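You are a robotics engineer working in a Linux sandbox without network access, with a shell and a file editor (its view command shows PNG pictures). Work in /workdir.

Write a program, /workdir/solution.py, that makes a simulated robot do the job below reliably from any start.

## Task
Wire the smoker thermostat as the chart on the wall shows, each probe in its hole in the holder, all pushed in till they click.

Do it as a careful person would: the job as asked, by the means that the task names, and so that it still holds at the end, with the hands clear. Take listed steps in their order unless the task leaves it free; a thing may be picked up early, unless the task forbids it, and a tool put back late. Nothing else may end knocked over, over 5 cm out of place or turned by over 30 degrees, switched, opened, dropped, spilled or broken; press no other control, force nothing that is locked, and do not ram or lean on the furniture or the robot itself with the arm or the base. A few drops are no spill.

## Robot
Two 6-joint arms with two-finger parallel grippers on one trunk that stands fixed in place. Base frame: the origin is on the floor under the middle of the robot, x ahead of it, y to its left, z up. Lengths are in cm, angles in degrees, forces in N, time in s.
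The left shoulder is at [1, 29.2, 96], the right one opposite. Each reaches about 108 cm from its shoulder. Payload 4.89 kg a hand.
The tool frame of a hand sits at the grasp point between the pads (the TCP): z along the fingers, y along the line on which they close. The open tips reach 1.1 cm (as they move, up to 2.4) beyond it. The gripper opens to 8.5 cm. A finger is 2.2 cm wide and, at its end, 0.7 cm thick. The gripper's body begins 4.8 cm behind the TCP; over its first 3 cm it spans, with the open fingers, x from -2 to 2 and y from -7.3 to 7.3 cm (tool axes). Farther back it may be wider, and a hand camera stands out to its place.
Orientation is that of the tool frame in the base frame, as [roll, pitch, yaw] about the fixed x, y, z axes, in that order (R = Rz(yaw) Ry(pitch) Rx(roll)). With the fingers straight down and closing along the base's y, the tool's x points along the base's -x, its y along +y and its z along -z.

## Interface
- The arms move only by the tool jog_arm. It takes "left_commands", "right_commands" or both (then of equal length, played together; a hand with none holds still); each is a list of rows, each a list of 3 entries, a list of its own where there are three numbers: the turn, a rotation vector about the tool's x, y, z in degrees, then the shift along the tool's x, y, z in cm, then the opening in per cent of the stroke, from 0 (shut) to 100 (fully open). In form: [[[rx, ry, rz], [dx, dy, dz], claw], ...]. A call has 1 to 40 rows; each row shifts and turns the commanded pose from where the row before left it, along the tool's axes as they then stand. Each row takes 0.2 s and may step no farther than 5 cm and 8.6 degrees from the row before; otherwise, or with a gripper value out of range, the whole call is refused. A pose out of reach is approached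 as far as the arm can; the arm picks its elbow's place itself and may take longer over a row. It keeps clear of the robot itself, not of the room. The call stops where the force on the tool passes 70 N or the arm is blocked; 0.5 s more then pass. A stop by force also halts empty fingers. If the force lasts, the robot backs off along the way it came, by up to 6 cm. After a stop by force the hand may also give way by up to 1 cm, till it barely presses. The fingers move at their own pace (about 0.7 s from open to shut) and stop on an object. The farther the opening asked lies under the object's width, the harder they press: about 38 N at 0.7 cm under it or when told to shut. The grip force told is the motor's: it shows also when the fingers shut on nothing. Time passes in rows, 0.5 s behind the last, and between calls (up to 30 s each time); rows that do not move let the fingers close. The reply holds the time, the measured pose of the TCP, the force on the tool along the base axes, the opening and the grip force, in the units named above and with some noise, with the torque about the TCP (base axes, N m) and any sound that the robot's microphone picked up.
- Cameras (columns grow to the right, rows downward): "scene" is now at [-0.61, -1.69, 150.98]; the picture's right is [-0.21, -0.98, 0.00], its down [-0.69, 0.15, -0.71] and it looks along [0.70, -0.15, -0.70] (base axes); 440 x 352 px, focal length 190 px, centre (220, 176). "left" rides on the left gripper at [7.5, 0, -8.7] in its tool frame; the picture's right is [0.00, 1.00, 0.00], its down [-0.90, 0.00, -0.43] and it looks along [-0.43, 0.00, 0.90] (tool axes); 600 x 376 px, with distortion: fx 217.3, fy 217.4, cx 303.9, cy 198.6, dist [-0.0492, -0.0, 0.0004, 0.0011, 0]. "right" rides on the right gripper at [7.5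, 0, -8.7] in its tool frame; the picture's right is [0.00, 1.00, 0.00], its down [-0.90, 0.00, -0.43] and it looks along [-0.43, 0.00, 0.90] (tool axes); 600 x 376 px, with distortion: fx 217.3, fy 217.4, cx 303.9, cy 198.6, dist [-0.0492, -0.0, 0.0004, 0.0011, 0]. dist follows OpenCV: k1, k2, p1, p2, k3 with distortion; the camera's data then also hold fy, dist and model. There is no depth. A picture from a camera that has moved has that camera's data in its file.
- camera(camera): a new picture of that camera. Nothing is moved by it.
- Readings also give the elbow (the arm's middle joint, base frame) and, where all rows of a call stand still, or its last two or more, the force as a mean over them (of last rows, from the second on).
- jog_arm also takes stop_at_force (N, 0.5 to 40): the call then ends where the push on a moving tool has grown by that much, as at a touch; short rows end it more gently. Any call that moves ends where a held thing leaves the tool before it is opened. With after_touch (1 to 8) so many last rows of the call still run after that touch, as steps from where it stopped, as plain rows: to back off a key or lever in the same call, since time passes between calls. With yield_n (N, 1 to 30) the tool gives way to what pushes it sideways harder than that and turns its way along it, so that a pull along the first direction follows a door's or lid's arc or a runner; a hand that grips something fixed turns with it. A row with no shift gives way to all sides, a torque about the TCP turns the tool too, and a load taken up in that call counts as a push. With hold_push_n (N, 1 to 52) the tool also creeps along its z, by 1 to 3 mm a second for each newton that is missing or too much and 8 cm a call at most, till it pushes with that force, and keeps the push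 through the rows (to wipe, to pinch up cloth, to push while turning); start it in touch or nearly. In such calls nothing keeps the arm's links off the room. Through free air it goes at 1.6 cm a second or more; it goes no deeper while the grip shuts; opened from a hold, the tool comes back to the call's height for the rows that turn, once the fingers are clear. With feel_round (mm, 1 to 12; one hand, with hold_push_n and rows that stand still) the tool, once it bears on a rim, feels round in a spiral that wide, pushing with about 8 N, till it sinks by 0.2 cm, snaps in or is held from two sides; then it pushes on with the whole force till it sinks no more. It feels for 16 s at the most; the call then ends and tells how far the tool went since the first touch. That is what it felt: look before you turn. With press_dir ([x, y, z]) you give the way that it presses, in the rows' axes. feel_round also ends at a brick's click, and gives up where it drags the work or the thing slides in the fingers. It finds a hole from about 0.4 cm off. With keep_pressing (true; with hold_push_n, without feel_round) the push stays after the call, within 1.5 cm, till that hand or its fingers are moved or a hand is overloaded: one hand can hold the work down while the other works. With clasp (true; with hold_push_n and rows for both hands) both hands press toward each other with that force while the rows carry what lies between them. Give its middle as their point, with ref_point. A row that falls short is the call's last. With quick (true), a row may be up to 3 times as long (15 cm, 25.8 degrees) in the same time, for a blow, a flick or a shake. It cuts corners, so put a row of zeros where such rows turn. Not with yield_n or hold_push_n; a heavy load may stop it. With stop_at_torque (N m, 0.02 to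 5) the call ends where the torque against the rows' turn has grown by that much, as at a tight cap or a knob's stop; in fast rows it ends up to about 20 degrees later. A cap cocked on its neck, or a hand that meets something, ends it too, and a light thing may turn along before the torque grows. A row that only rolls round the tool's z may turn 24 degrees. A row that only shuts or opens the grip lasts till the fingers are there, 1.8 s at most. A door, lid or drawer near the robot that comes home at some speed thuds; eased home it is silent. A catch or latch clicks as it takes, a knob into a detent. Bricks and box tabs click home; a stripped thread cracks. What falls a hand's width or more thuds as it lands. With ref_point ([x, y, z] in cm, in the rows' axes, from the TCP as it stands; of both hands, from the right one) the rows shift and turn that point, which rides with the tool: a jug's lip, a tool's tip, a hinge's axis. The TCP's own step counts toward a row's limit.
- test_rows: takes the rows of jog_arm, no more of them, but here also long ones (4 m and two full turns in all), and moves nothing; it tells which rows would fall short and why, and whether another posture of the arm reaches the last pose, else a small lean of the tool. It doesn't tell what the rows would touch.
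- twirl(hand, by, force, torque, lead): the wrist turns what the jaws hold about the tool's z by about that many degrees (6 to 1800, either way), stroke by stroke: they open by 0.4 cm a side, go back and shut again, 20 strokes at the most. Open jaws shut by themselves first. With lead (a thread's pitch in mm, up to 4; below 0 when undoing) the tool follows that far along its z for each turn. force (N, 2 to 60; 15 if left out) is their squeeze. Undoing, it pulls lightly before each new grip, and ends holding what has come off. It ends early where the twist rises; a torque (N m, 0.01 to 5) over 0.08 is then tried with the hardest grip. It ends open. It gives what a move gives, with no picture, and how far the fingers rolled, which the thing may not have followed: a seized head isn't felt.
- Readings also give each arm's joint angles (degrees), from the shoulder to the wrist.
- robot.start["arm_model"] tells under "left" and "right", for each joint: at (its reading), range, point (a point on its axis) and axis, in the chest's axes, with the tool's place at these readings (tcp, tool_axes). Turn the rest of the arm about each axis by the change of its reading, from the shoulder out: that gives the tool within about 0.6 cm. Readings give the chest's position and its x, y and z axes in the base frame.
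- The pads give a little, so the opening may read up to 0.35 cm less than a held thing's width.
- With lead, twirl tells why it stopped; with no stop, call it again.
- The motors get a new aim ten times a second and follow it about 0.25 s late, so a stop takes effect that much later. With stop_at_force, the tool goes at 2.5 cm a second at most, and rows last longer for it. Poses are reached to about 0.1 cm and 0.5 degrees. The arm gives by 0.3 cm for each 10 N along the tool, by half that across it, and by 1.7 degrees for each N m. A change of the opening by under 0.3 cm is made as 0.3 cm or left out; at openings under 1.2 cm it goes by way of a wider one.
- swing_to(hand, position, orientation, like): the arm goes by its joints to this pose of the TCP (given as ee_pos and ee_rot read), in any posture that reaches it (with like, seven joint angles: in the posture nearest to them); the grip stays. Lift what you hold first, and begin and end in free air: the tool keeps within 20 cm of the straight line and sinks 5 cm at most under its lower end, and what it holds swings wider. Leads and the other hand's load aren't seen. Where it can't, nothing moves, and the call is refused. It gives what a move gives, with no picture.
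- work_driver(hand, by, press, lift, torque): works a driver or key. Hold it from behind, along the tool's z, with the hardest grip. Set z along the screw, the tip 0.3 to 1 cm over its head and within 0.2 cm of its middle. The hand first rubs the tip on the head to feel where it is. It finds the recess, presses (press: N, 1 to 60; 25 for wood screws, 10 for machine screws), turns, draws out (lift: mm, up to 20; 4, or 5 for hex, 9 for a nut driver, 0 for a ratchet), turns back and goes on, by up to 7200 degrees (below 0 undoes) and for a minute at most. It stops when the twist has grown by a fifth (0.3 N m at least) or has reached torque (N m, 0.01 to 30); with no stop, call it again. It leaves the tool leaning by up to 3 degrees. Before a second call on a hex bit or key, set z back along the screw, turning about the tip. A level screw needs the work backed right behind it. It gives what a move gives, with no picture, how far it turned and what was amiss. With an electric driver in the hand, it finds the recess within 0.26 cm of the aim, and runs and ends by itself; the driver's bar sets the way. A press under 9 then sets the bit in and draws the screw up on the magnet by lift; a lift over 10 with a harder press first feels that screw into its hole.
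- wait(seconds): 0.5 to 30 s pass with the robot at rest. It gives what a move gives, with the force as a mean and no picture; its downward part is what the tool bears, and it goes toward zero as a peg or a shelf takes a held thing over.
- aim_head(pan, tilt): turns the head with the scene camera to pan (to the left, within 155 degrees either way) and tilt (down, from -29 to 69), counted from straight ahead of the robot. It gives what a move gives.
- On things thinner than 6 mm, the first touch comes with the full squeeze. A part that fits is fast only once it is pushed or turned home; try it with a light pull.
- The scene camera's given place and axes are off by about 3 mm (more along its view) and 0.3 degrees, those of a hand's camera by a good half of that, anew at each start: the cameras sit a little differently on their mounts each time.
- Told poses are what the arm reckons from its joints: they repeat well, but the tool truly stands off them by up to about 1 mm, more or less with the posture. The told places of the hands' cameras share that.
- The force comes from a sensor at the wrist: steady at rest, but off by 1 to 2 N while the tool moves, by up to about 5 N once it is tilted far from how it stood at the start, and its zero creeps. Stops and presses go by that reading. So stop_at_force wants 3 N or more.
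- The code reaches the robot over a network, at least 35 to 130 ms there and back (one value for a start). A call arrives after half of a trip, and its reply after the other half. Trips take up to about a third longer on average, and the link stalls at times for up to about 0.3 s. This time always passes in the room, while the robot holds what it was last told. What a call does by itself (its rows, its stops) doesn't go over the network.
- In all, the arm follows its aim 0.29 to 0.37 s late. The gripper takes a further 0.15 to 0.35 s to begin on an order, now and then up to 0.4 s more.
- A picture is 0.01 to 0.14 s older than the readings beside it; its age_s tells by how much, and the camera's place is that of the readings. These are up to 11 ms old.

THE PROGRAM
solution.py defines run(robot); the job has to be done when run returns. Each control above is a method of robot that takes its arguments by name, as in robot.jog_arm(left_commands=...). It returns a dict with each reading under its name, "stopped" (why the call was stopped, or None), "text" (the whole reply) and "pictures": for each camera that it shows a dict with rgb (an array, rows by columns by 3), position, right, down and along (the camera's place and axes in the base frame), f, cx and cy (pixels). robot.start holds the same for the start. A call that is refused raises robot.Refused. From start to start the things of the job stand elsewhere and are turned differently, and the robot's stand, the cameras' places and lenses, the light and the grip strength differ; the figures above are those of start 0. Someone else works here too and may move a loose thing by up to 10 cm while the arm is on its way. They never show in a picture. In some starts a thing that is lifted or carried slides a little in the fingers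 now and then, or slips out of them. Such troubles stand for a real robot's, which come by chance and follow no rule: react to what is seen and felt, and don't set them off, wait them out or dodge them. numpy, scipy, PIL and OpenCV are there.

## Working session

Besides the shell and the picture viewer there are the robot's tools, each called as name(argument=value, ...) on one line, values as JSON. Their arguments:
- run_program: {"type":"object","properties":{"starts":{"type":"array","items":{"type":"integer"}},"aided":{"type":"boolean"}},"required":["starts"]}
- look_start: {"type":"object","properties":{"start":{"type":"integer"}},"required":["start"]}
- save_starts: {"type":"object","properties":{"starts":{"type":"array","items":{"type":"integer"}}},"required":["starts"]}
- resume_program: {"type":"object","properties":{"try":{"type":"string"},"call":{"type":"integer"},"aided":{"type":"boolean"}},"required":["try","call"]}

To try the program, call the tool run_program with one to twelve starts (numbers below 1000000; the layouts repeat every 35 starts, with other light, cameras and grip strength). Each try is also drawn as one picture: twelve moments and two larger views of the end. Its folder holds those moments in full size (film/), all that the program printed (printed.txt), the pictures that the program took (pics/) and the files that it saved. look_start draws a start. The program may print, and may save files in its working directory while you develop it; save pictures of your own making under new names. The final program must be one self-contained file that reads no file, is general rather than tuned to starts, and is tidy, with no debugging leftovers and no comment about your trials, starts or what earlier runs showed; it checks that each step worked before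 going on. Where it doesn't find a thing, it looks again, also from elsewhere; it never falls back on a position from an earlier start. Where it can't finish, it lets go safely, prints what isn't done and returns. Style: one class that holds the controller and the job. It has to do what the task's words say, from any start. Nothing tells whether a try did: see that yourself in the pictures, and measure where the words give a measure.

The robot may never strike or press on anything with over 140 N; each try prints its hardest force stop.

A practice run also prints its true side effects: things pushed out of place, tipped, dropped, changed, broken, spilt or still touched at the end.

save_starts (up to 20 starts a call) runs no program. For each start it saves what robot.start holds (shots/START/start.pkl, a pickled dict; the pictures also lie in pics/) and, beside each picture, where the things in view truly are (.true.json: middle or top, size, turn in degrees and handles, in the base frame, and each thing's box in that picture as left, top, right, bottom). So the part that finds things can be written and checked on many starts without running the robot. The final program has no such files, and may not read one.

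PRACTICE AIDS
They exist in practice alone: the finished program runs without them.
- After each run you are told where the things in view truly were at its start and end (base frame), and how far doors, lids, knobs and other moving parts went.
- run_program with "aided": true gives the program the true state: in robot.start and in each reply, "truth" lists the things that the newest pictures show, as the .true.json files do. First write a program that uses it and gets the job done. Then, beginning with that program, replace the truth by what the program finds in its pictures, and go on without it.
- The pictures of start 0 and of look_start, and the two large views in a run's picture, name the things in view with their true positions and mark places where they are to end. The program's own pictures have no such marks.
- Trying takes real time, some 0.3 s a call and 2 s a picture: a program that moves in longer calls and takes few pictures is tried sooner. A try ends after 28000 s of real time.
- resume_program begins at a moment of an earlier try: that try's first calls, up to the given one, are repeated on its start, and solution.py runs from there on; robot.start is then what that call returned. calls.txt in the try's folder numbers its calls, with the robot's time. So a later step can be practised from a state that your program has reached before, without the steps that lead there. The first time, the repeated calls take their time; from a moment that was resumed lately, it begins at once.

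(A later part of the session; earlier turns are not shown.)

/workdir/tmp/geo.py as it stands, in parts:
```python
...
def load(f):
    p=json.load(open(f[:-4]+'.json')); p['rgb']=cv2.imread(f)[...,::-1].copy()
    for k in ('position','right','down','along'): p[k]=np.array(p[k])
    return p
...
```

run_program(starts=[11,0,2,5,17,23], aided=true)

```text
start 11: the program ran to its end; ended at 640 s after 276 calls; force stops 0; side effects: none; picture: runs/012_start11/film.png
truly, at the start (base frame, cm): black lead middle [71.2, 10.8, 74.3]; black plug middle [80.4, 14.4, 74.7], turned -84.0 degrees; black plug middle [81.0, 9.3, 74.7], turned -84.0 degrees; white lead middle [70.3, -6.2, 74.3]; white plug middle [79.7, -3.1, 74.7], turned -87.0 degrees; white plug middle [80.0, -8.2, 74.7], turned -87.0 degrees; red lead middle [73.0, -9.2, 74.3]; red plug middle [82.8, -12.8, 74.7], turned -124.0 degrees; red probe middle [80.1, -17.2, 74.7], turned -123.0 degrees; blue lead middle [68.7, -26.6, 74.3]; blue plug middle [79.0, -27.9, 74.7], turned -111.0 degrees; blue probe middle [77.4, -32.9, 74.7], turned -111.0 degrees; yellow lead middle [65.3, -38.9, 74.3]; yellow plug middle [75.6, -37.8, 74.7], turned -98.0 degrees; yellow probe middle [75.2, -43.0, 74.7], turned -98.0 degrees; drip pan middle [53.2, 30.2, 76.1], turned 0.0 degrees
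truly, at the end (base frame, cm): black lead middle [79.2, -2.3, 77.5]; black plug middle [86.5, -11.4, 79.0], turned -90.0 degrees; black plug middle [86.5, 7.0, 79.0], turned -90.0 degrees; white lead middle [77.4, -9.1, 76.6]; white plug middle [86.5, -3.2, 79.0], turned -90.0 degrees; white plug middle [86.5, -15.2, 79.0], turned -90.0 degrees; red lead middle [78.5, -29.1, 77.5]; red plug middle [86.7, -19.0, 79.0], turned -91.0 degrees; red probe middle [88.5, -37.2, 79.0], turned -90.0 degrees; blue lead middle [78.6, -32.3, 76.7]; blue plug middle [86.7, -22.8, 79.0], turned -90.0 degrees; blue probe middle [88.5, -41.4, 79.0], turned -90.0 degrees; yellow lead middle [77.7, -30.1, 76.7]; yellow plug middle [86.7, -26.6, 79.0], turned -90.0 degrees; drip pan middle [53.2, 30.2, 76.1], turned 0.0 degrees; cooking grate middle [70.3, 33.2, 75.9], turned -90.0 degrees
blue lead: clicked into FLAT
blue lead: clicked into HOLDER C
yellow lead: clicked into POINT
yellow lead: clicked into HOLDER A
red lead: clicked into HOLDER B
red lead: clicked into PIT
white lead: clicked into BLOWER
white lead: clicked into FAN
black lead: clicked into BATTERY
black lead: clicked into POWER
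all five leads are wired
calls 276 pics 51 clock 640.3

start 0: the program ran to its end; ended at 832 s after 380 calls; force stops 0; side effects: none; picture: runs/012_start0/film.png
truly, at the start (base frame, cm): black lead middle [62.2, 12.0, 74.2]; black plug middle [72.0, 12.5, 74.7], turned -102.0 degrees; black plug middle [70.9, 7.5, 74.7], turned -102.0 degrees; white lead middle [72.6, -1.5, 74.3]; white plug middle [79.8, 5.2, 74.7], turned -62.0 degrees; white plug middle [82.2, 0.6, 74.7], turned -62.0 degrees; red lead middle [67.2, -15.0, 74.3]; red plug middle [74.7, -7.8, 74.7], turned -60.0 degrees; red probe middle [77.5, -12.2, 74.7], turned -60.0 degrees; blue lead middle [70.3, -20.1, 74.4]; blue plug middle [80.1, -23.5, 74.7], turned -123.0 degrees; blue probe middle [77.5, -28.0, 74.7], turned -123.0 degrees; yellow lead middle [82.1, -45.2, 74.3]; yellow plug middle [91.4, -40.6, 74.7], turned -78.0 degrees; yellow probe middle [92.8, -45.6, 74.7], turned -78.0 degrees; drip pan middle [53.2, 35.2, 76.1], turned 0.0 degrees
truly, at the end (base frame, cm): black lead middle [77.9, 2.9, 76.9]; black plug middle [86.5, 12.0, 79.0], turned -90.0 degrees; black plug middle [86.5, -6.4, 79.0], turned -90.0 degrees; white lead middle [79.2, -4.4, 77.1]; white plug middle [86.5, -10.2, 79.0], turned -90.0 degrees; white plug middle [86.5, 1.8, 79.0], turned -90.0 degrees; red lead middle [82.1, -24.5, 78.4]; red plug middle [86.7, -14.0, 79.0], turned -89.0 degrees; red probe middle [88.5, -32.2, 79.0], turned -90.0 degrees; blue lead middle [81.4, -26.6, 76.6]; blue plug middle [86.7, -17.8, 79.0], turned -90.0 degrees; blue probe middle [88.5, -36.4, 79.0], turned -90.0 degrees; yellow lead middle [82.8, -25.2, 78.1]; yellow plug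 middle [86.7, -21.6, 79.0], turned 90.0 degrees; drip pan middle [53.2, 35.2, 76.1], turned 0.0 degrees; cooking grate middle [70.3, 38.2, 75.9], turned -90.0 degrees
blue lead: clicked into HOLDER C
blue lead: clicked into FLAT
yellow lead: clicked into HOLDER A
yellow lead: clicked into POINT
red lead: clicked into PIT
red lead: clicked into HOLDER B
white lead: clicked into BLOWER
white lead: clicked into FAN
black lead: clicked into BATTERY
black lead: clicked into POWER
all five leads are wired
calls 380 pics 62 clock 832.2

start 2: the program ran to its end; ended at 1595 s after 756 calls; force stops 0; side effects: none; picture: runs/012_start2/film.png
truly, at the start (base frame, cm): black lead middle [64.8, 12.2, 74.2]; black plug middle [74.6, 13.7, 74.7], turned -97.0 degrees; black plug middle [74.0, 8.5, 74.7], turned -97.0 degrees; white lead middle [67.7, -1.4, 74.3]; white plug middle [76.6, 2.7, 74.7], turned -79.0 degrees; white plug middle [77.6, -1.9, 74.7], turned -82.0 degrees; red lead middle [66.6, -10.4, 74.3]; red plug middle [77.0, -8.9, 74.7], turned -95.0 degrees; red probe middle [76.5, -14.1, 74.7], turned -98.0 degrees; blue lead middle [63.1, -18.1, 74.4]; blue plug middle [73.4, -18.6, 74.7], turned -107.0 degrees; blue probe middle [72.2, -23.6, 74.7], turned -108.0 degrees; yellow lead middle [72.5, -27.4, 74.5]; yellow plug middle [83.2, -28.7, 74.7], turned -126.0 degrees; yellow probe middle [80.4, -33.1, 74.7], turned -126.0 degrees; drip pan middle [53.2, 35.2, 76.1], turned 0.0 degrees
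truly, at the end (base frame, cm): black lead middle [77.9, 2.9, 76.8]; black plug middle [86.5, 12.0, 79.0], turned -90.0 degrees; black plug middle [86.5, -6.4, 79.0], turned -90.0 degrees; white lead middle [77.5, -4.1, 76.3]; white plug middle [86.5, 1.8, 78.9], turned -90.0 degrees; white plug middle [86.5, -10.2, 79.0], turned -90.0 degrees; red lead middle [82.8, -23.9, 78.4]; red plug middle [86.7, -14.0, 79.0], turned -90.0 degrees; red probe middle [88.5, -32.2, 79.0], turned -90.0 degrees; blue lead middle [79.5, -27.6, 77.4]; blue plug middle [86.7, -17.8, 79.0], turned -90.0 degrees; blue probe middle [88.5, -36.4, 79.0], turned -89.0 degrees; yellow lead middle [74.0, -22.7, 75.3]; yellow probe middle [78.4, -30.9, 75.2], turned -140.0 degrees; drip pan middle [53.2, 35.2, 76.1], turned 0.0 degrees; cooking grate middle [70.3, 38.2, 75.9], turned -90.0 degrees
blue lead: clicked into FLAT
blue lead: clicked into HOLDER C
yellow lead: clicked into POINT
red lead: clicked into PIT
red lead: clicked into HOLDER B
white lead: clicked into BLOWER
white lead: clicked into FAN
black lead: clicked into BATTERY
black lead: clicked into POWER
not done: yellow lead in HOLDER A
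calls 756 pics 187 clock 1595.0

start 5: the program ran to its end; ended at 825 s after 361 calls; force stops 0; side effects: none; picture: runs/012_start5/film.png
truly, at the start (base frame, cm): black lead middle [61.5, 13.1, 74.3]; black plug middle [71.3, 13.1, 74.7], turned -106.0 degrees; black plug middle [69.9, 8.1, 74.7], turned -106.0 degrees; white lead middle [60.1, -1.4, 74.3]; white plug middle [69.0, 2.7, 74.7], turned -81.0 degrees; white plug middle [69.9, -2.4, 74.7], turned -81.0 degrees; red lead middle [59.2, -14.1, 74.3]; red plug middle [67.9, -8.6, 74.7], turned -71.0 degrees; red probe middle [69.8, -13.4, 74.7], turned -71.0 degrees; blue lead middle [54.8, -23.3, 74.3]; blue plug middle [64.9, -21.0, 74.7], turned -91.0 degrees; blue probe middle [65.1, -26.2, 74.7], turned -91.0 degrees; yellow lead middle [55.9, -35.4, 74.3]; yellow plug middle [66.2, -36.0, 74.7], turned -107.0 degrees; yellow probe middle [65.0, -41.0, 74.7], turned -107.0 degrees; chimney cap middle [74.7, 28.5, 76.6], turned -90.0 degrees
truly, at the end (base frame, cm): black lead middle [67.9, 2.8, 76.9]; black plug middle [76.5, 12.0, 79.0], turned -89.0 degrees; black plug middle [76.5, -6.4, 79.0], turned -90.0 degrees; white lead middle [67.5, -4.2, 76.5]; white plug middle [76.5, 1.8, 79.0], turned -90.0 degrees; white plug middle [76.5, -10.2, 79.0], turned -90.0 degrees; red lead middle [74.5, -25.9, 79.2]; red plug middle [76.7, -14.0, 79.0], turned -89.0 degrees; red probe middle [78.5, -32.2, 79.0], turned -84.0 degrees; blue lead middle [68.6, -27.2, 76.7]; blue plug middle [76.7, -17.8, 79.0], turned -90.0 degrees; blue probe middle [78.5, -36.4, 79.0], turned -90.0 degrees; yellow lead middle [67.6, -25.0, 77.0]; yellow plug middle [76.7, -21.6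, 79.0], turned -90.0 degrees; drip pan middle [43.2, 35.2, 76.1], turned 0.0 degrees; cooking grate middle [60.3, 38.2, 75.9], turned -90.0 degrees
blue lead: clicked into FLAT
blue lead: clicked into HOLDER C
yellow lead: clicked into POINT
yellow lead: clicked into HOLDER A
red lead: clicked into PIT
red lead: clicked into HOLDER B
white lead: clicked into BLOWER
white lead: clicked into FAN
black lead: clicked into BATTERY
black lead: clicked into POWER
all five leads are wired
calls 361 pics 56 clock 825.4

start 17: the program ran to its end; ended at 2875 s after 1400 calls; force stops 0; side effects: none; picture: runs/012_start17/film.png
truly, at the start (base frame, cm): black lead middle [61.9, 8.1, 74.3]; black plug middle [71.2, 11.3, 74.7], turned -86.0 degrees; black plug middle [71.6, 6.2, 74.7], turned -86.0 degrees; white lead middle [66.1, -4.1, 74.3]; white plug middle [75.8, -2.6, 74.7], turned -97.0 degrees; white plug middle [75.2, -7.7, 74.7], turned -97.0 degrees; red lead middle [65.6, -15.4, 74.3]; red plug middle [75.8, -13.4, 74.7], turned -94.0 degrees; red probe middle [75.8, -18.6, 74.7], turned -93.0 degrees; blue lead middle [62.3, -23.8, 74.5]; blue plug middle [72.1, -26.1, 74.7], turned -118.0 degrees; blue probe middle [70.3, -31.1, 74.7], turned -117.0 degrees; yellow lead middle [65.0, -48.1, 74.3]; yellow plug middle [73.7, -42.4, 74.7], turned -71.0 degrees; yellow probe middle [75.6, -47.2, 74.7], turned -71.0 degrees; drip pan middle [48.2, 30.2, 76.1], turned 0.0 degrees
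truly, at the end (base frame, cm): black lead middle [70.2, -2.7, 75.6]; black plug middle [72.4, 9.2, 74.7], turned -9.0 degrees; black plug middle [74.0, 2.6, 75.0], turned 2.0 degrees; white lead middle [72.5, -9.2, 76.2]; white plug middle [81.5, -3.2, 79.0], turned -90.0 degrees; white plug middle [81.5, -15.2, 79.0], turned -90.0 degrees; red lead middle [73.9, -28.5, 77.3]; red plug middle [81.7, -19.0, 79.0], turned -89.0 degrees; red probe middle [83.5, -37.2, 79.0], turned -89.0 degrees; blue lead middle [73.9, -31.4, 76.4]; blue plug middle [81.7, -22.8, 79.0], turned -90.0 degrees; blue probe middle [83.5, -41.4, 79.0], turned -90.0 degrees; yellow lead middle [73.1, -30.9, 76.3]; yellow plug middle [81.7, -26.6, 79.0], turned -90.0 degrees; drip pan middle [48.2, 30.2, 76.1], turned 0.0 degrees; cooking grate middle [65.3, 33.2, 75.9], turned -90.0 degrees
blue lead: clicked into FLAT
blue lead: clicked into HOLDER C
yellow lead: clicked into POINT
yellow lead: clicked into HOLDER A
red lead: clicked into PIT
red lead: clicked into HOLDER B
white lead: clicked into BLOWER
white lead: clicked into FAN
not done: black lead in POWER, black lead in BATTERY
calls 1400 pics 157 clock 2875.3

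start 23: the program ran to its end; ended at 2009 s after 893 calls; force stops 0; side effects: none; picture: runs/012_start23/film.png
truly, at the start (base frame, cm): black lead middle [63.9, 17.2, 74.3]; black plug middle [73.6, 15.3, 74.7], turned -116.0 degrees; black plug middle [71.3, 10.7, 74.7], turned -116.0 degrees; white lead middle [60.6, -6.0, 74.4]; white plug middle [68.2, 1.2, 74.7], turned -54.0 degrees; white plug middle [70.0, -4.6, 74.7], turned -64.0 degrees; red lead middle [61.3, -6.6, 74.4]; red plug middle [71.4, -9.8, 74.7], turned -122.0 degrees; red probe middle [68.5, -14.1, 74.7], turned -117.0 degrees; blue lead middle [58.4, -28.3, 74.3]; blue plug middle [67.9, -24.2, 74.7], turned -80.0 degrees; blue probe middle [69.0, -29.3, 74.7], turned -81.0 degrees; yellow lead middle [63.5, -33.9, 74.3]; yellow plug middle [73.8, -34.7, 74.7], turned -108.0 degrees; yellow probe middle [72.4, -39.7, 74.7], turned -109.0 degrees; chimney cap middle [74.7, 28.5, 76.6], turned -90.0 degrees
truly, at the end (base frame, cm): black lead middle [69.2, 2.7, 77.5]; black plug middle [76.5, -6.4, 79.0], turned -90.0 degrees; black plug middle [76.5, 12.0, 79.0], turned -90.0 degrees; white lead middle [72.0, -8.4, 76.7]; white plug middle [76.5, 1.8, 79.0], turned -90.0 degrees; white plug middle [76.5, -10.2, 79.0], turned 93.0 degrees; red lead middle [72.5, -22.9, 78.9]; red plug middle [76.7, -14.0, 79.0], turned -89.0 degrees; red probe middle [78.5, -32.2, 79.0], turned -90.0 degrees; blue lead middle [70.2, -27.4, 77.0]; blue plug middle [76.7, -17.8, 78.9], turned -90.0 degrees; blue probe middle [78.5, -36.4, 79.0], turned -90.0 degrees; yellow lead middle [73.1, -22.5, 79.6]; yellow plug middle [76.6, -21.6, 79.0], turned 90.0 degrees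; drip pan middle [43.2, 35.2, 76.1], turned 0.0 degrees; cooking grate middle [60.3, 38.2, 75.9], turned -90.0 degrees
blue lead: clicked into FLAT
blue lead: clicked into HOLDER C
yellow lead: clicked into HOLDER A
red lead: clicked into PIT
red lead: clicked into HOLDER B
white lead: clicked into BLOWER
white lead: clicked into FAN
black lead: clicked into BATTERY
black lead: clicked into POWER
yellow lead: clicked into POINT
not done: yellow lead in POINT
calls 893 pics 176 clock 2009.3
```

```bash
cd /workdir; python3 tmp/sum.py 012; grep -h inhand runs/012*/log.txt | awk '{$1="";print}' | tr -s ' ' | paste - - | cut -c1-160
```

```text
012_start0 | blu C(h-35) FLA(h12) | yel A(h-4 s-15) drag#96 snag#102 POI(h-22 s15)x10FAIL#151 put#151 snag#154 PICK#173 drag#185 snag#187 POI(h56 s15)x3 | red PIT(h94) B(h108 s15) | whi BLO(h27) FAN(h25) | bla BAT(h-12) POW(h-66) | insp P P P P == ['all five leads are wired', 'calls 380 pics 62 clock 832.2']
012_start11 | blu FLA(h-20) C(h-45) | yel POI(h-8 e2.5 c) A(h-67) | red B(h-35) put#142 PIT(h42) | whi BLO(h4) FAN(h-8) | bla BAT(h6) POW(h15) | insp P P == ['all five leads are wired', 'calls 276 pics 51 clock 640.3']
012_start17 | blu FLA(h-27) C(h-45)x4 | yel POI(h20) A(h-61) | red PIT(h47) B(h44 s-15 c)x10FAIL#179 put#179 B(h-1 c) | whi BLO(h-6) FAN(h-8) | bla BAT(h4)x10FAIL#300 put#300 BAT(h28)x10FAIL#357 put#357 BAT(h-7)x10FAIL#413 put#413 BAT(h-34)x10FAIL#470 put#470 BAT(h8)x10FAIL#525 put#525 BAT(h-15)x10FAIL#582 put#582 BAT(h-2 e2.5)x10FAIL#640 put#640 BAT(h-27 e4.5)x10FAIL#698 put#698 BAT(h-15 e2.5)x10FAIL#759 put#759 BAT(h-17 s-15)x10FAIL#814 put#814 | insp P | bla APP#845 APP#853 APP#861 APP#870 APP#879 APP#887 BAT(h-18 e2.5)x10FAIL#939 put#939 BAT(h-15)x10FAIL#994 put#994 BAT(h-0 e4.5)x10FAIL#1052 put#1052 APP#1067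 | insp P | bla APP#1093 APP#1101 APP#1109 APP#1117 APP#1125 BAT(h-4 s15)x10FAIL#1174 put#1174 BAT(h1 e4.5)x10FAIL#1232 put#1232 BAT(h-10 e2.5)x10FAIL#1293 put#1293 BAT(h-14 e4.5)x10FAIL#1354 put#1354 put#1376 | insp P == ['not done: black lead in POWER, black lead in BATTERY', 'calls 1400 pics 157 clock 2875.3']
012_start2 | blu FLA(h-16) snag#58 C(h-27 e2.5)x0FAIL#58 put#58 C(h-20) | yel POI(h-29) APP#119 APP#131 APP#143 APP#156 APP#168 APP#182 APP#195 APP#207 APP#222 APP#234 | red PIT(h59) B(h58 c)x10FAIL#302 put#302 B(h-1 e3.0) | whi BLO(h12) FAN(h-17) | bla BAT(h-7) POW(h-45) | insp P P P | yel snag#462 A(h-51 c)x0FAIL#462 put#462 snag#464 snag#482 A(h-51 c)x0FAIL#482 put#482 snag#484 APP#498 APP#508 APP#518 APP#528 APP#538 APP#549 APP#559 APP#570 | insp P P P P P P P P P | yel APP#654 APP#664 APP#675 APP#685 APP#696 APP#706 APP#716 APP#726 APP#736 APP#746 | insp == ['not done: yellow lead in HOLDER A', 'calls 756 pics 187 clock 1595.0']
012_start23 | blu FLA(h10) C(h-39) | yel A(h-21) drag#94 put#111 snag#112 PICK#131 POI(h-98 e3.0)x10FAIL#183 put#183 snag#206 POI(h58 e3.0 c)x0FAIL#206 put#206 snag#208 POI(h80 s15 c)x10FAIL#260 put#260 snag#261 APP#272 APP#280 APP#288 PICK#302 | red PIT(h-31) B(h-26) | whi BLO(h74) put#376 APP#389 APP#397 FAN(h30 e2.5)x10FAIL#447 put#447 FAN(h61) | bla BAT(h-27) POW(h-17) | insp P P P | yel APP#555 APP#565 APP#575 APP#585 APP#595 APP#605 APP#615 APP#625 APP#635 APP#645 | insp P | yel APP#672 APP#682 APP#692 APP#702 drag#717 snag#719 snag#723 APP#734 APP#745 drag#760 snag#784 POI(h21 e2.5)x0FAIL#784 put#784 POI(h81 e3.0) | insp snag#813 P P P P P P Pgone P P P == ['not done: yellow lead in POINT', 'calls 893 pics 176 clock 2009.3']
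012_start5 | blu FLA(h-0) C(h-52) | yel POI(h-16) A(h-75) | red PIT(h19) B(h20 c)x10FAIL#174 put#174 B(h-69 e4.5 c)x10FAIL#234 put#234 B(h-17 s-15 c) | whi BLO(h10) FAN(h-5) | bla BAT(h-14) POW(h-12) | insp P == ['all five leads are wired', 'calls 361 pics 56 clock 825.4']
 HOLDER C off [ 0.15 0.12 -0.02] h 0.0 tilt 90	 FLAT off [0.01 0.11 0.06] h 0.0 tilt 90
 HOLDER A off [ 0.43 0.18 -0.02] h 0.0 tilt 90	 POINT off [ 0.1 0.12 -0. ] h -1.0 tilt 91
 POINT off [-0.2 0.09 0.39] h 1.0 tilt 90	 PIT off [-0.15 0.17 0.07] h 0.0 tilt 91
 HOLDER B off [-0.11 0.11 0.07] h 1.0 tilt 90	 BLOWER off [-0.28 0.12 -0.01] h 1.0 tilt 90
 FAN off [-0.23 0.12 -0.02] h 0.0 tilt 90	 BATTERY off [ 0.01 0.02 -0.01] h 0.0 tilt 91
 POWER off [0.08 0.11 0.01] h 0.0 tilt 90	 FLAT off [-0.05 0.15 -0.1 ] h 0.0 tilt 88
 HOLDER C off [-0.03 0.16 -0.03] h 0.0 tilt 90	 POINT off [0.03 0.15 0.06] h 0.0 tilt 90
 HOLDER A off [-0.01 0.18 -0.08] h 0.0 tilt 90	 HOLDER B off [0.04 0.1 0.01] h 0.0 tilt 90
 PIT off [0.15 0.13 0.06] h 1.0 tilt 89	 BLOWER off [-0.09 0.15 0.02] h 0.0 tilt 90
 FAN off [-0.07 0.19 -0.01] h 0.0 tilt 90	 BATTERY off [-0.06 0.04 0.01] h 0.0 tilt 90
 POWER off [0.01 0.12 0.06] h 0.0 tilt 90	 FLAT off [-0.11 0.08 0.04] h 0.0 tilt 90
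 HOLDER C off [-0.11 -0.01 -0.02] h 0.0 tilt 90	 POINT off [0.08 0.05 0.03] h 0.0 tilt 90
 HOLDER A off [-0.21 0.04 -0. ] h -1.0 tilt 90	 PIT off [-0.06 -0.01 -0.01] h 0.0 tilt 90
 HOLDER B off [ 0.27 0.03 -0.15] h 1.0 tilt 83	 HOLDER B off [ 0.12 0.07 -0.02] h 0.0 tilt 90
 BLOWER off [ 0. 0.09 -0.03] h 0.0 tilt 90	 FAN off [-0.39 0.06 0.02] h 0.0 tilt 90
 BATTERY off [-0.13 -0.05 0.04] h 0.0 tilt 90	 BATTERY off [-0.1 -0.11 -0. ] h 0.0 tilt 91
 BATTERY off [-0.19 -0.1 0.07] h 0.0 tilt 90	 BATTERY off [-0.3 -0.11 -0.06] h 0.0 tilt 90
 BATTERY off [-0.21 -0.04 -0.01] h 0.0 tilt 91	 BATTERY off [-0.07 -0.13 -0.01] h 0.0 tilt 90
 BATTERY off [-0.17 -0.1 0.12] h 0.0 tilt 91	 BATTERY off [-0.19 -0.11 0.01] h 0.0 tilt 91
 BATTERY off [-0.13 -0.1 0.09] h 0.0 tilt 91	 BATTERY off [-0.02 -0.03 0.01] h 0.0 tilt 91
 BATTERY off [-0.15 -0.03 0.09] h 1.0 tilt 92	 BATTERY off [-0.19 -0.12 -0.02] h 0.0 tilt 90
 BATTERY off [-0.13 -0.07 0.03] h -1.0 tilt 93	 BATTERY off [ 0.01 -0.1 0.01] h 0.0 tilt 91
 BATTERY off [-0.31 -0.06 0.09] h 0.0 tilt 91	 BATTERY off [-0.2 -0.14 0.03] h 0.0 tilt 90
 BATTERY off [-0.13 -0.09 -0.01] h 0.0 tilt 90	 FLAT off [0.11 0.02 0. ] h 0.0 tilt 90
 HOLDER C off [0.06 0.08 0.02] h -1.0 tilt 89	 POINT off [-0.04 0.07 -0.03] h 0.0 tilt 91
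 PIT off [0.37 0.01 0.01] h 0.0 tilt 90	 HOLDER B off [ 0.57 0.03 -0.06] h 1.0 tilt 87
 HOLDER B off [-0.13 -0.01 0.08] h 0.0 tilt 90	 BLOWER off [ 0.11 -0.02 -0. ] h 0.0 tilt 90
 FAN off [ 0.17 -0.01 0.06] h 0.0 tilt 90	 BATTERY off [ 0.25 -0.09 0.08] h 0.0 tilt 90
 POWER off [ 0.03 0.09 -0.01] h 0.0 tilt 90	 FLAT off [-0.3 -0.03 -0.03] h 0.0 tilt 90
 HOLDER C off [-0.16 -0.01 0.04] h 0.0 tilt 90	 HOLDER A off [-0.19 -0.05 0.02] h 1.0 tilt 90
 POINT off [-1.54 -0.05 0.03] h 0.0 tilt 91	 POINT off [ 0.08 -0.02 0.12] h 3.0 tilt 83
 PIT off [-0.19 -0.04 0.01] h 1.0 tilt 89	 HOLDER B off [-0.25 0.02 0.08] h 0.0 tilt 90
 BLOWER off [-0.28 0.02 0.04] h 1.0 tilt 90	 FAN off [-0.83 -0.06 0.66] h 35.0 tilt 63
 FAN off [-0.32 -0.04 0.04] h 0.0 tilt 90	 BATTERY off [-0.12 -0.03 -0. ] h 0.0 tilt 90
 POWER off [-0.07 -0.01 0.07] h 0.0 tilt 90	 POINT off [-0.28 -0.04 -0.01] h 1.0 tilt 90
 FLAT off [ 0.02 -0.03 0. ] h 0.0 tilt 90	 HOLDER C off [-0.19 -0.03 0.03] h 0.0 tilt 90
 POINT off [-0.03 -0.05 0. ] h 0.0 tilt 90	 HOLDER A off [-0.19 -0.01 -0.03] h -1.0 tilt 90
 PIT off [0.13 0. 0.02] h 0.0 tilt 90	 HOLDER B off [ 0.04 -0. 0.09] h 0.0 tilt 90
 HOLDER B off [-0.37 -0.01 0.05] h 0.0 tilt 90	 HOLDER B off [ 0.11 -0.13 0.09] h 5.0 tilt 90
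 BLOWER off [ 0.1 -0.01 0.07] h 0.0 tilt 90	 FAN off [-0.17 0. 0.05] h 0.0 tilt 90
 BATTERY off [-0.17 0.06 0.06] h 0.0 tilt 90	 POWER off [-0.14 -0.02 0.03] h 0.0 tilt 90
```

```bash
cd /workdir && grep -h -e '^origin' -e 'fit_sockets' runs/012*/log.txt | cut -c1-230; awk "/> insert .*BATTERY/{f=1} f{print} /< insert/{if(f)exit}" runs/012_start17/log.txt | cut -c1-130 | head -32
```

```text
< fit_sockets #9 [-0.59  0.04 -0.28  0.26]
< fit_sockets #18 [ 0.14  0.3  -0.33 -0.2 ]
origin [ 88.22 -13.86  74.  ] {'left': [0.0, np.float64(-0.09929178510505565)], 'right': [0.0, np.float64(-0.12477464867570376), np.float64(-0.21482266491279045), np.float64(-0.1384568181623056), np.float64(-0.22275362731758364), 
< fit_sockets #9 [-0.91  0.21  0.07  0.18]
< fit_sockets #18 [-0. -0. -0. -0.]
origin [ 88.03 -19.08  74.  ] {'left': [0.0, np.float64(0.08718261592737164)], 'right': [0.0, np.float64(-0.009136543451650159), np.float64(0.0414355075452022), np.float64(-0.053509162147721945), np.float64(0.08784733103750852), n
< fit_sockets #9 [-0.37  0.11 -0.34  0.09]
< fit_sockets #18 [-0.29 -0.18  0.06 -0.07]
origin [ 83.11 -19.26  74.  ] {'left': [0.0], 'right': [0.0, np.float64(0.16055029375282892), np.float64(0.3056993532255774), np.float64(0.1924501963865568), np.float64(0.25193820107885756), np.float64(0.19149699261069855), np.flo
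< fit_sockets #9 [-0.88 -0.12 -0.02  0.35]
< fit_sockets #18 [ 0.09 -0.38  0.   -0.26]
origin [ 87.72 -13.98  74.  ] {'left': [0.0, np.float64(0.09559443660267775)], 'right': [0.0, np.float64(-0.017189819452683164), np.float64(0.05381855253601486), np.float64(-0.028235746764603498), np.float64(-0.03248987044658171),
< fit_sockets #9 [-0.29 -0.04 -0.35  0.24]
< fit_sockets #18 [-0.  0.  0. -0.]
origin [ 78.29 -13.98  74.  ] {'left': [0.0, np.float64(-0.027843856806988754), np.float64(-0.023457991646068876)], 'right': [0.0, np.float64(0.002402391472344778), np.float64(0.06618863791344154), np.float64(0.08301370211590076),
< fit_sockets #9 [-1.1  -0.14  0.21  0.14]
< fit_sockets #18 [ 0.  0. -0.  0.]
origin [ 77.88 -14.22  74.  ] {'left': [0.0, np.float64(0.1677277463812814), np.float64(0.19738102033856197)], 'right': [0.0, np.float64(0.24299924412929297), np.float64(0.31634786429539474), np.float64(0.2542762123132807), np.flo
> insert #263 grip[left black->BATTERY at [-11.58  25.26   0.68] h4 skew0 t15 en0.0 covFalse flip0 behind0.0 op3.0 direct1 cost0.0
   . #264 t546 l n3 g6.0 p[-12.15  25.26  11.04] h4 F[-0.5  0.3 -0.2] op1.41  
   . #265 t549 l n3 g6.0 p[-5.65 25.97 11.03] h-0 F[-1.2  0.1  0.2] op1.41  
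   . #266 t551 l n2 g6.0 p[-4.15 26.02  7.02] h-0 F[-0.1  0.   0.9] op1.41  
  look v044 #267 left [-4.15 26.02  7.02]
  inhand BATTERY off [-0.13 -0.05  0.04] h 0.0 tilt 90
   . #268 t554 l n13 g9.0 p[-3.22 25.97  7.  ] h0 F[-1.8  0.1  0.1] op1.41 STOP stopped in row 10 (left hand): the force on the to
   . #269 t558 l n15 g30.0 p[-1.76 25.93  6.58] h-0 F[-21.9   3.5  -2.5] op1.36  
   . #270 t559 l n1 g- p[-1.79 25.93  6.71] h-0 F[-6.3  0.  -2.7] op1.36  
< push_home #270 None
   . #271 t560 l n1 g30.0 p[-3.81 25.91  6.9 ] h-0 F[-0.5  0.3  0.5] op1.36  
   . #272 t561 l n1 g6.0 p[-4.1  26.05  7.34] h0 F[-0.3  0.2  0.5] op1.36  
   . #273 t564 l n12 g9.0 p[-2.4  26.07  7.29] h-0 F[-0.8  0.3  0.4] op1.36  
   . #274 t567 l n9 g30.0 p[-1.78 26.02  7.41] h0 F[-24.    3.8   5.2] op1.36  
   . #275 t568 l n1 g- p[-1.82 26.03  7.37] h0 F[-4.8  1.3  2.2] op1.36  
< push_home #275 None
   . #276 t569 l n1 g30.0 p[-3.98 26.08  7.3 ] h-0 F[ 0.  -0.1  0.9] op1.36  
   . #277 t570 l n1 g6.0 p[-3.97 26.    6.82] h-0 F[-0.4 -0.2  1.2] op1.36  
   . #278 t573 l n12 g9.0 p[-2.28 25.96  6.69] h0 F[-0.8 -0.1  0.9] op1.36  
   . #279 t575 l n1 g30.0 p[-4.08 25.99  6.76] h-0 F[-0.6  0.2  0.3] op1.36  
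   . #280 t576 l n1 g6.0 p[-4.12 26.22  7.15] h0 F[-0.9  0.2  0.5] op1.36  
   . #281 t579 l n13 g9.0 p[-2.36 26.3   7.08] h-0 F[-0.6  0.   0.1] op1.36  
   . #282 t580 l n1 g30.0 p[-4.03 26.24  7.09] h0 F[-0.4  0.3  0.5] op1.36  
   . #283 t581 l n1 g6.0 p[-4.15 25.7   7.2 ] h0 F[-0.6  0.5  0.5] op1.36  
   . #284 t584 l n13 g9.0 p[-2.34 25.73  7.07] h0 F[-0.6  0.1  0.6] op1.36  
   . #285 t586 l n1 g30.0 p[-4.09 25.74  7.13] h-0 F[-0.1 -0.1  0.7] op1.36  
   . #286 t587 l n1 g6.0 p[-4.1  26.2   6.87] h0 F[-0.4 -0.3  0.5] op1.36  
   . #287 t590 l n12 g9.0 p[-2.32 26.29  6.9 ] h0 F[-1.4  0.2  0.9] op1.36  
   . #288 t591 l n1 g30.0 p[-4.09 26.28  6.84] h0 F[-0.3  0.1  0.6] op1.36  
   . #289 t592 l n1 g6.0 p[-4.11 25.76  6.91] h0 F[-0.1  0.1  0.9] op1.36  
   . #290 t596 l n13 g9.0 p[-2.35 25.79  6.82] h0 F[-0.7 -0.2  0.5] op1.36  
   . #291 t597 l n1 g30.0 p[-4.07 25.75  6.82] h-0 F[-0.1 -0.3  0.7] op1.36  
```

```bash
cd /workdir && awk "/> insert .*HOLDER B/{f=1} f{print} /< insert/{if(f)exit}" runs/012_start5/log.txt | cut -c1-130 | head -24;  awk "/> insert .*HOLDER B/{n++} n==2{print} /< insert/{if(n==2)exit}" runs/012_start5/log.txt | cut -c1-130 | head -16; grep -B1 "inhand HOLDER B" runs/012_start{5,2,17}/log.txt | grep look;  grep -B1 "inhand" runs/012_start23/log.txt | grep look | tr '\n' ' '
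```

```text
> insert #134 grip[right red->HOLDER B at [-9.88 -0.66  0.68] h20 skew0 t15 en0.0 covTrue flip0 behind0.0 op2.2 direct1 cost0.5]
   . #135 t294 r n3 g6.0 p[-10.41  -0.84  11.04] h20 F[ 0.4  0.7 -0.7] op1.37  
   . #136 t298 r n3 g6.0 p[-16.49  -3.06  11.02] h20 F[ 0.5  1.5 -0.9] op1.37  
   . #137 t305 r n6 g6.0 p[ -9.59 -18.09  11.09] h-0 F[0.2 2.5 0.2] op1.37  
   . #138 t307 r n2 g6.0 p[ -8.09 -18.16   7.06] h-0 F[-0.8  2.2 -0.3] op1.37  
  look v028 #139 right [ -8.09 -18.16   7.06]
  inhand HOLDER B off [ 0.04 -0.    0.09] h 0.0 tilt 90
   . #140 t311 r n16 g9.0 p[ -5.78 -18.01   7.03] h0 F[-2.   4.3 -0.3] op1.41  
   . #141 t314 r n7 g15.0 p[ -3.97 -18.01   6.99] h0 F[-7.2  4.6  1.6] op1.41  
   . #142 t318 r n20 g30.0 p[ -2.52 -17.96   6.96] h0 F[-5.   3.3  1.2] op1.41 STOP stopped in row 18 (right hand): the force on t
< push_home #142 None
   . #143 t321 r n2 g30.0 p[ -7.99 -18.15   6.78] h-0 F[ 0.3  0.4 -1.4] op1.41  
   . #144 t322 r n1 g6.0 p[ -8.14 -18.04   7.29] h0 F[-0.3  0.8 -0.8] op1.41  
   . #145 t324 r n16 g9.0 p[ -7.31 -17.99   7.26] h0 F[-1.4  0.3 -0.1] op1.41 STOP stopped in row 10 (right hand): the force on th
   . #146 t325 r n1 g30.0 p[ -8.06 -17.99   7.26] h0 F[ 0.   0.5 -0.4] op1.41  
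   . #147 t326 r n1 g6.0 p[ -8.08 -18.1    6.78] h0 F[0.1 0.5 0.2] op1.41  
   . #148 t329 r n16 g9.0 p[ -6.99 -18.04   6.82] h0 F[-0.4  0.7 -0.5] op1.41 STOP stopped in row 10 (right hand): the force on th
   . #149 t330 r n1 g30.0 p[ -8.13 -18.11   6.8 ] h-0 F[ 0.6  1.1 -1.5] op1.41  
   . #150 t331 r n1 g6.0 p[ -8.11 -17.91   7.17] h-0 F[ 0.9  0.6 -0.9] op1.41  
   . #151 t335 r n16 g9.0 p[ -5.78 -17.92   7.08] h-0 F[-0.8  1.2 -1.4] op1.41  
   . #152 t337 r n7 g15.0 p[ -4.57 -17.9    6.98] h-0 F[-0.1  0.9 -3.1] op1.41 STOP stopped in row 7 (right hand): the force on th
   . #153 t342 r n24 g30.0 p[ -2.57 -17.9    6.97] h-0 F[-4.2  0.1 -1.1] op1.41 STOP stopped in row 23 (right hand): the force on 
< push_home #153 None
   . #154 t345 r n2 g30.0 p[ -7.96 -17.93   6.98] h-0 F[-0.7  0.  -0.3] op1.41  
> insert #194 grip[right red->HOLDER B at [-17.05  -9.14   0.68] h-69 skew0 t15 en4.5 covTrue flip0 behind0.0 op3.0 direct1 cost2.
   . #195 t430 r n2 g6.0 p[-18.87  -4.4    2.95] h-69 F[-0.7 -0.9 -1.1] op1.41  
   . #196 t434 r n3 g6.0 p[-18.88  -4.43  10.91] h-69 F[-1.2 -1.  -1.6] op1.41  
   . #197 t438 r n3 g6.0 p[-21.09   1.67  10.93] h-69 F[ 0.  -0.8 -0.2] op1.41  
   . #198 t448 r n18 g6.0 p[ -9.63 -18.08  10.99] h-0 F[-0.3  1.  -0.4] op1.41  
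   . #199 t450 r n2 g6.0 p[ -8.09 -18.05   7.01] h-0 F[-0.3  0.4 -0.2] op1.41  
  look v032 #200 right [ -8.09 -18.05   7.01]
  inhand HOLDER B off [-0.37 -0.01  0.05] h 0.0 tilt 90
   . #201 t454 r n16 g9.0 p[ -5.8  -17.99   6.99] h0 F[-0.6  3.7 -0.6] op1.41  
   . #202 t456 r n7 g15.0 p[ -3.98 -18.02   6.97] h0 F[-10.7   2.8   0.6] op1.41  
   . #203 t461 r n19 g30.0 p[ -1.9  -17.96   6.9 ] h0 F[-32.2   2.7   5.3] op1.41  
   . #204 t462 r n1 g- p[ -1.97 -17.97   6.87] h0 F[-7.4  3.8  1.5] op1.41  
< push_home #204 None
   . #205 t465 r n3 g30.0 p[ -7.88 -18.04   6.82] h-0 F[-0.2  0.6  0.9] op1.41  
   . #206 t466 r n1 g6.0 p[ -8.   -18.11   7.24] h-0 F[ 0.4  0.2 -0.7] op1.41  
   . #207 t469 r n16 g9.0 p[ -6.76 -18.07   7.2 ] h-0 F[-1.1  0.2 -1. ] op1.41 STOP stopped in row 12 (right hand): the force on t
runs/012_start5/log.txt-  look v028 #139 right [ -8.09 -18.16   7.06]
runs/012_start5/log.txt-  look v032 #200 right [ -8.09 -18.05   7.01]
runs/012_start5/log.txt-  look v036 #257 right [ -8.08 -18.1    7.11]
runs/012_start2/log.txt-  look v079 #273 right [ -8.03 -18.25   7.1 ]
runs/012_start2/log.txt-  look v083 #327 right [ -8.1  -18.29   7.08]
runs/012_start17/log.txt-  look v028 #150 right [ -8.08 -18.11   7.28]
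runs/012_start17/log.txt-  look v032 #203 right [ -8.03 -18.12   7.  ]
  look v008 #35 right [-4.45 -3.77  7.04]   look v012 #55 right [ -8.07 -22.47   7.03]   look v016 #77 right [ -8.08 -14.08   7.  ]   look v030 #152 right [-4.37 -7.54  7.16]   look v038 #230 right [-4.48 -7.6   7.11]   look v054 #319 right [-4.47  0.04  7.01]   look v058 #339 right [ -8.07 -18.31   7.02]   look v062 #360 right [-4.13 15.86  7.15]   look v075 #417 right [-4.09  3.85  7.09]   look v079 #470 right [-4.05  3.83  6.95]   look v083 #491 left [-4.04 26.01  7.01]   look v087 #511 left [-4.08  7.6   7.12]   look v172 #809 right [-4.52 -7.57  7.06] 
```

```bash
cd /workdir && cat > tmp/vm.py <<'EOF'
import sys,pickle,cv2,numpy as np,glob
# usage: vm.py cols scale crop(0/1) run:id,id ...
cols=int(sys.argv[1]); sc=float(sys.argv[2]); crop=int(sys.argv[3]); ims=[]
for a in sys.argv[4:]:
  d,ids=a.split(':')
  for i in ids.split(','):
    v=pickle.load(open(f'/workdir/runs/{d}/v{int(i):03d}.pkl','rb')); im=np.ascontiguousarray(v['pic']['rgb'][::-1,::-1,::-1])
    if crop==1: im=im[70:230,235:360]
    if crop==2: im=im[100:376,130:470]
    im=np.clip(im*(150/np.percentile(im,90)),0,255).astype(np.uint8)
    im=cv2.resize(im,None,fx=sc,fy=sc,interpolation=cv2.INTER_CUBIC); cv2.putText(im,d[9:]+':'+i,(5,18),0,0.6,(0,255,255),1); ims.append(im)
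while len(ims)%cols: ims.append(ims[0]*0)
cv2.imwrite('/workdir/tmp/a.png',np.vstack([np.hstack(ims[i:i+cols]) for i in range(0,len(ims),cols)]))
EOF
python3 tmp/vm.py 5 2.6 1 012_start5:28,32,36 012_start2:79,83 012_start17:28,32 012_start23:12,30,75; cp tmp/a.png tmp/a1.png; grep -v '^   \.' runs/012_start2/log.txt | awk '/> wire .* yellow/{f=1} f' | sed -n '14,40p' | cut -c1-170
```

```text
< pick #98 True
> insert #98 grip[right yellow->POINT at [ -5.01 -14.87   0.68] h-29 skew0 t15 en0.0 covFalse flip0 behind0.0 op3.0 direct1 cost0.0]
  look v019 #102 right [-4.52 -7.58  7.05]
  inhand POINT off [-0.04  0.07 -0.03] h 0.0 tilt 91
< push_home #105 None
< insert #105 True
> search #106 yellow 1
  look v020 #109 right [-11.96 -10.82  21.01]
  found nothing yellow [(array([-1.25, -7.62,  5.  ]), 0.0), (array([-0.85, -7.62,  5.  ]), -180.0), (array([ -8.95, -17.77,   0.7 ]), -34.0), (array([ -5.64, -20.02,   0
  look v021 #111 right [ -2.9  -24.88  21.01]
  found nothing yellow [(array([-1.25, -7.62,  5.  ]), 0.0), (array([-0.85, -7.62,  5.  ]), -180.0), (array([ -8.95, -17.77,   0.7 ]), -34.0), (array([ -5.64, -20.02,   0
  look v022 #113 right [-16.91   2.24  20.96]
  found end[yellow [ -8.91 -17.96   0.68] h-35 p0 m0.50 pin0.12] true pin5.0 err[ 0.04 -0.19 -0.02] dh-1 tilt90
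< search #113 (view, (end[yellow [ -8.91 -17.96   0.68] h-35 p0 m0.50 pin0.12]))
< plan #113 grip[right yellow->HOLDER A at [ -9.12 -17.82   0.68] h-35 skew0 t15 en0.0 cov? flip0 behind0.0 op3.0 direct1 cost0.9]
  look v023 #115 right [ -0.61 -17.91  20.02]
  found end[yellow [ -8.97 -17.92   0.68] h-33 p0 m0.65 pin0.10] true pin5.0 err[-0.03 -0.15 -0.02] dh1 tilt90
< plan #115 grip[right yellow->HOLDER A at [ -9.18 -17.78   0.68] h-33 skew0 t15 en0.0 cov? flip0 behind0.0 op3.0 direct1 cost0.5]
  look v024 #119 right [ -9.57 -17.5    9.67]
  found nothing yellow [(array([-1.25, -7.62,  5.  ]), 0.0), (array([-0.85, -7.62,  5.  ]), -180.0), (array([ -8.95, -17.77,   0.7 ]), -34.0), (array([ -5.64, -20.02,   0
< approach #119 None
> search #119 yellow 1
  look v025 #122 right [-12.01 -10.83  20.92]
  found nothing yellow [(array([-1.25, -7.62,  5.  ]), 0.0), (array([-0.85, -7.62,  5.  ]), -180.0), (array([ -8.95, -17.77,   0.7 ]), -34.0), (array([ -5.64, -20.02,   0
  look v026 #124 right [ -2.97 -24.8   21.03]
  found nothing yellow [(array([-1.25, -7.62,  5.  ]), 0.0), (array([-0.85, -7.62,  5.  ]), -180.0), (array([ -8.95, -17.77,   0.7 ]), -34.0), (array([ -5.64, -20.02,   0
  look v027 #126 right [-16.91   2.22  20.95]
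```

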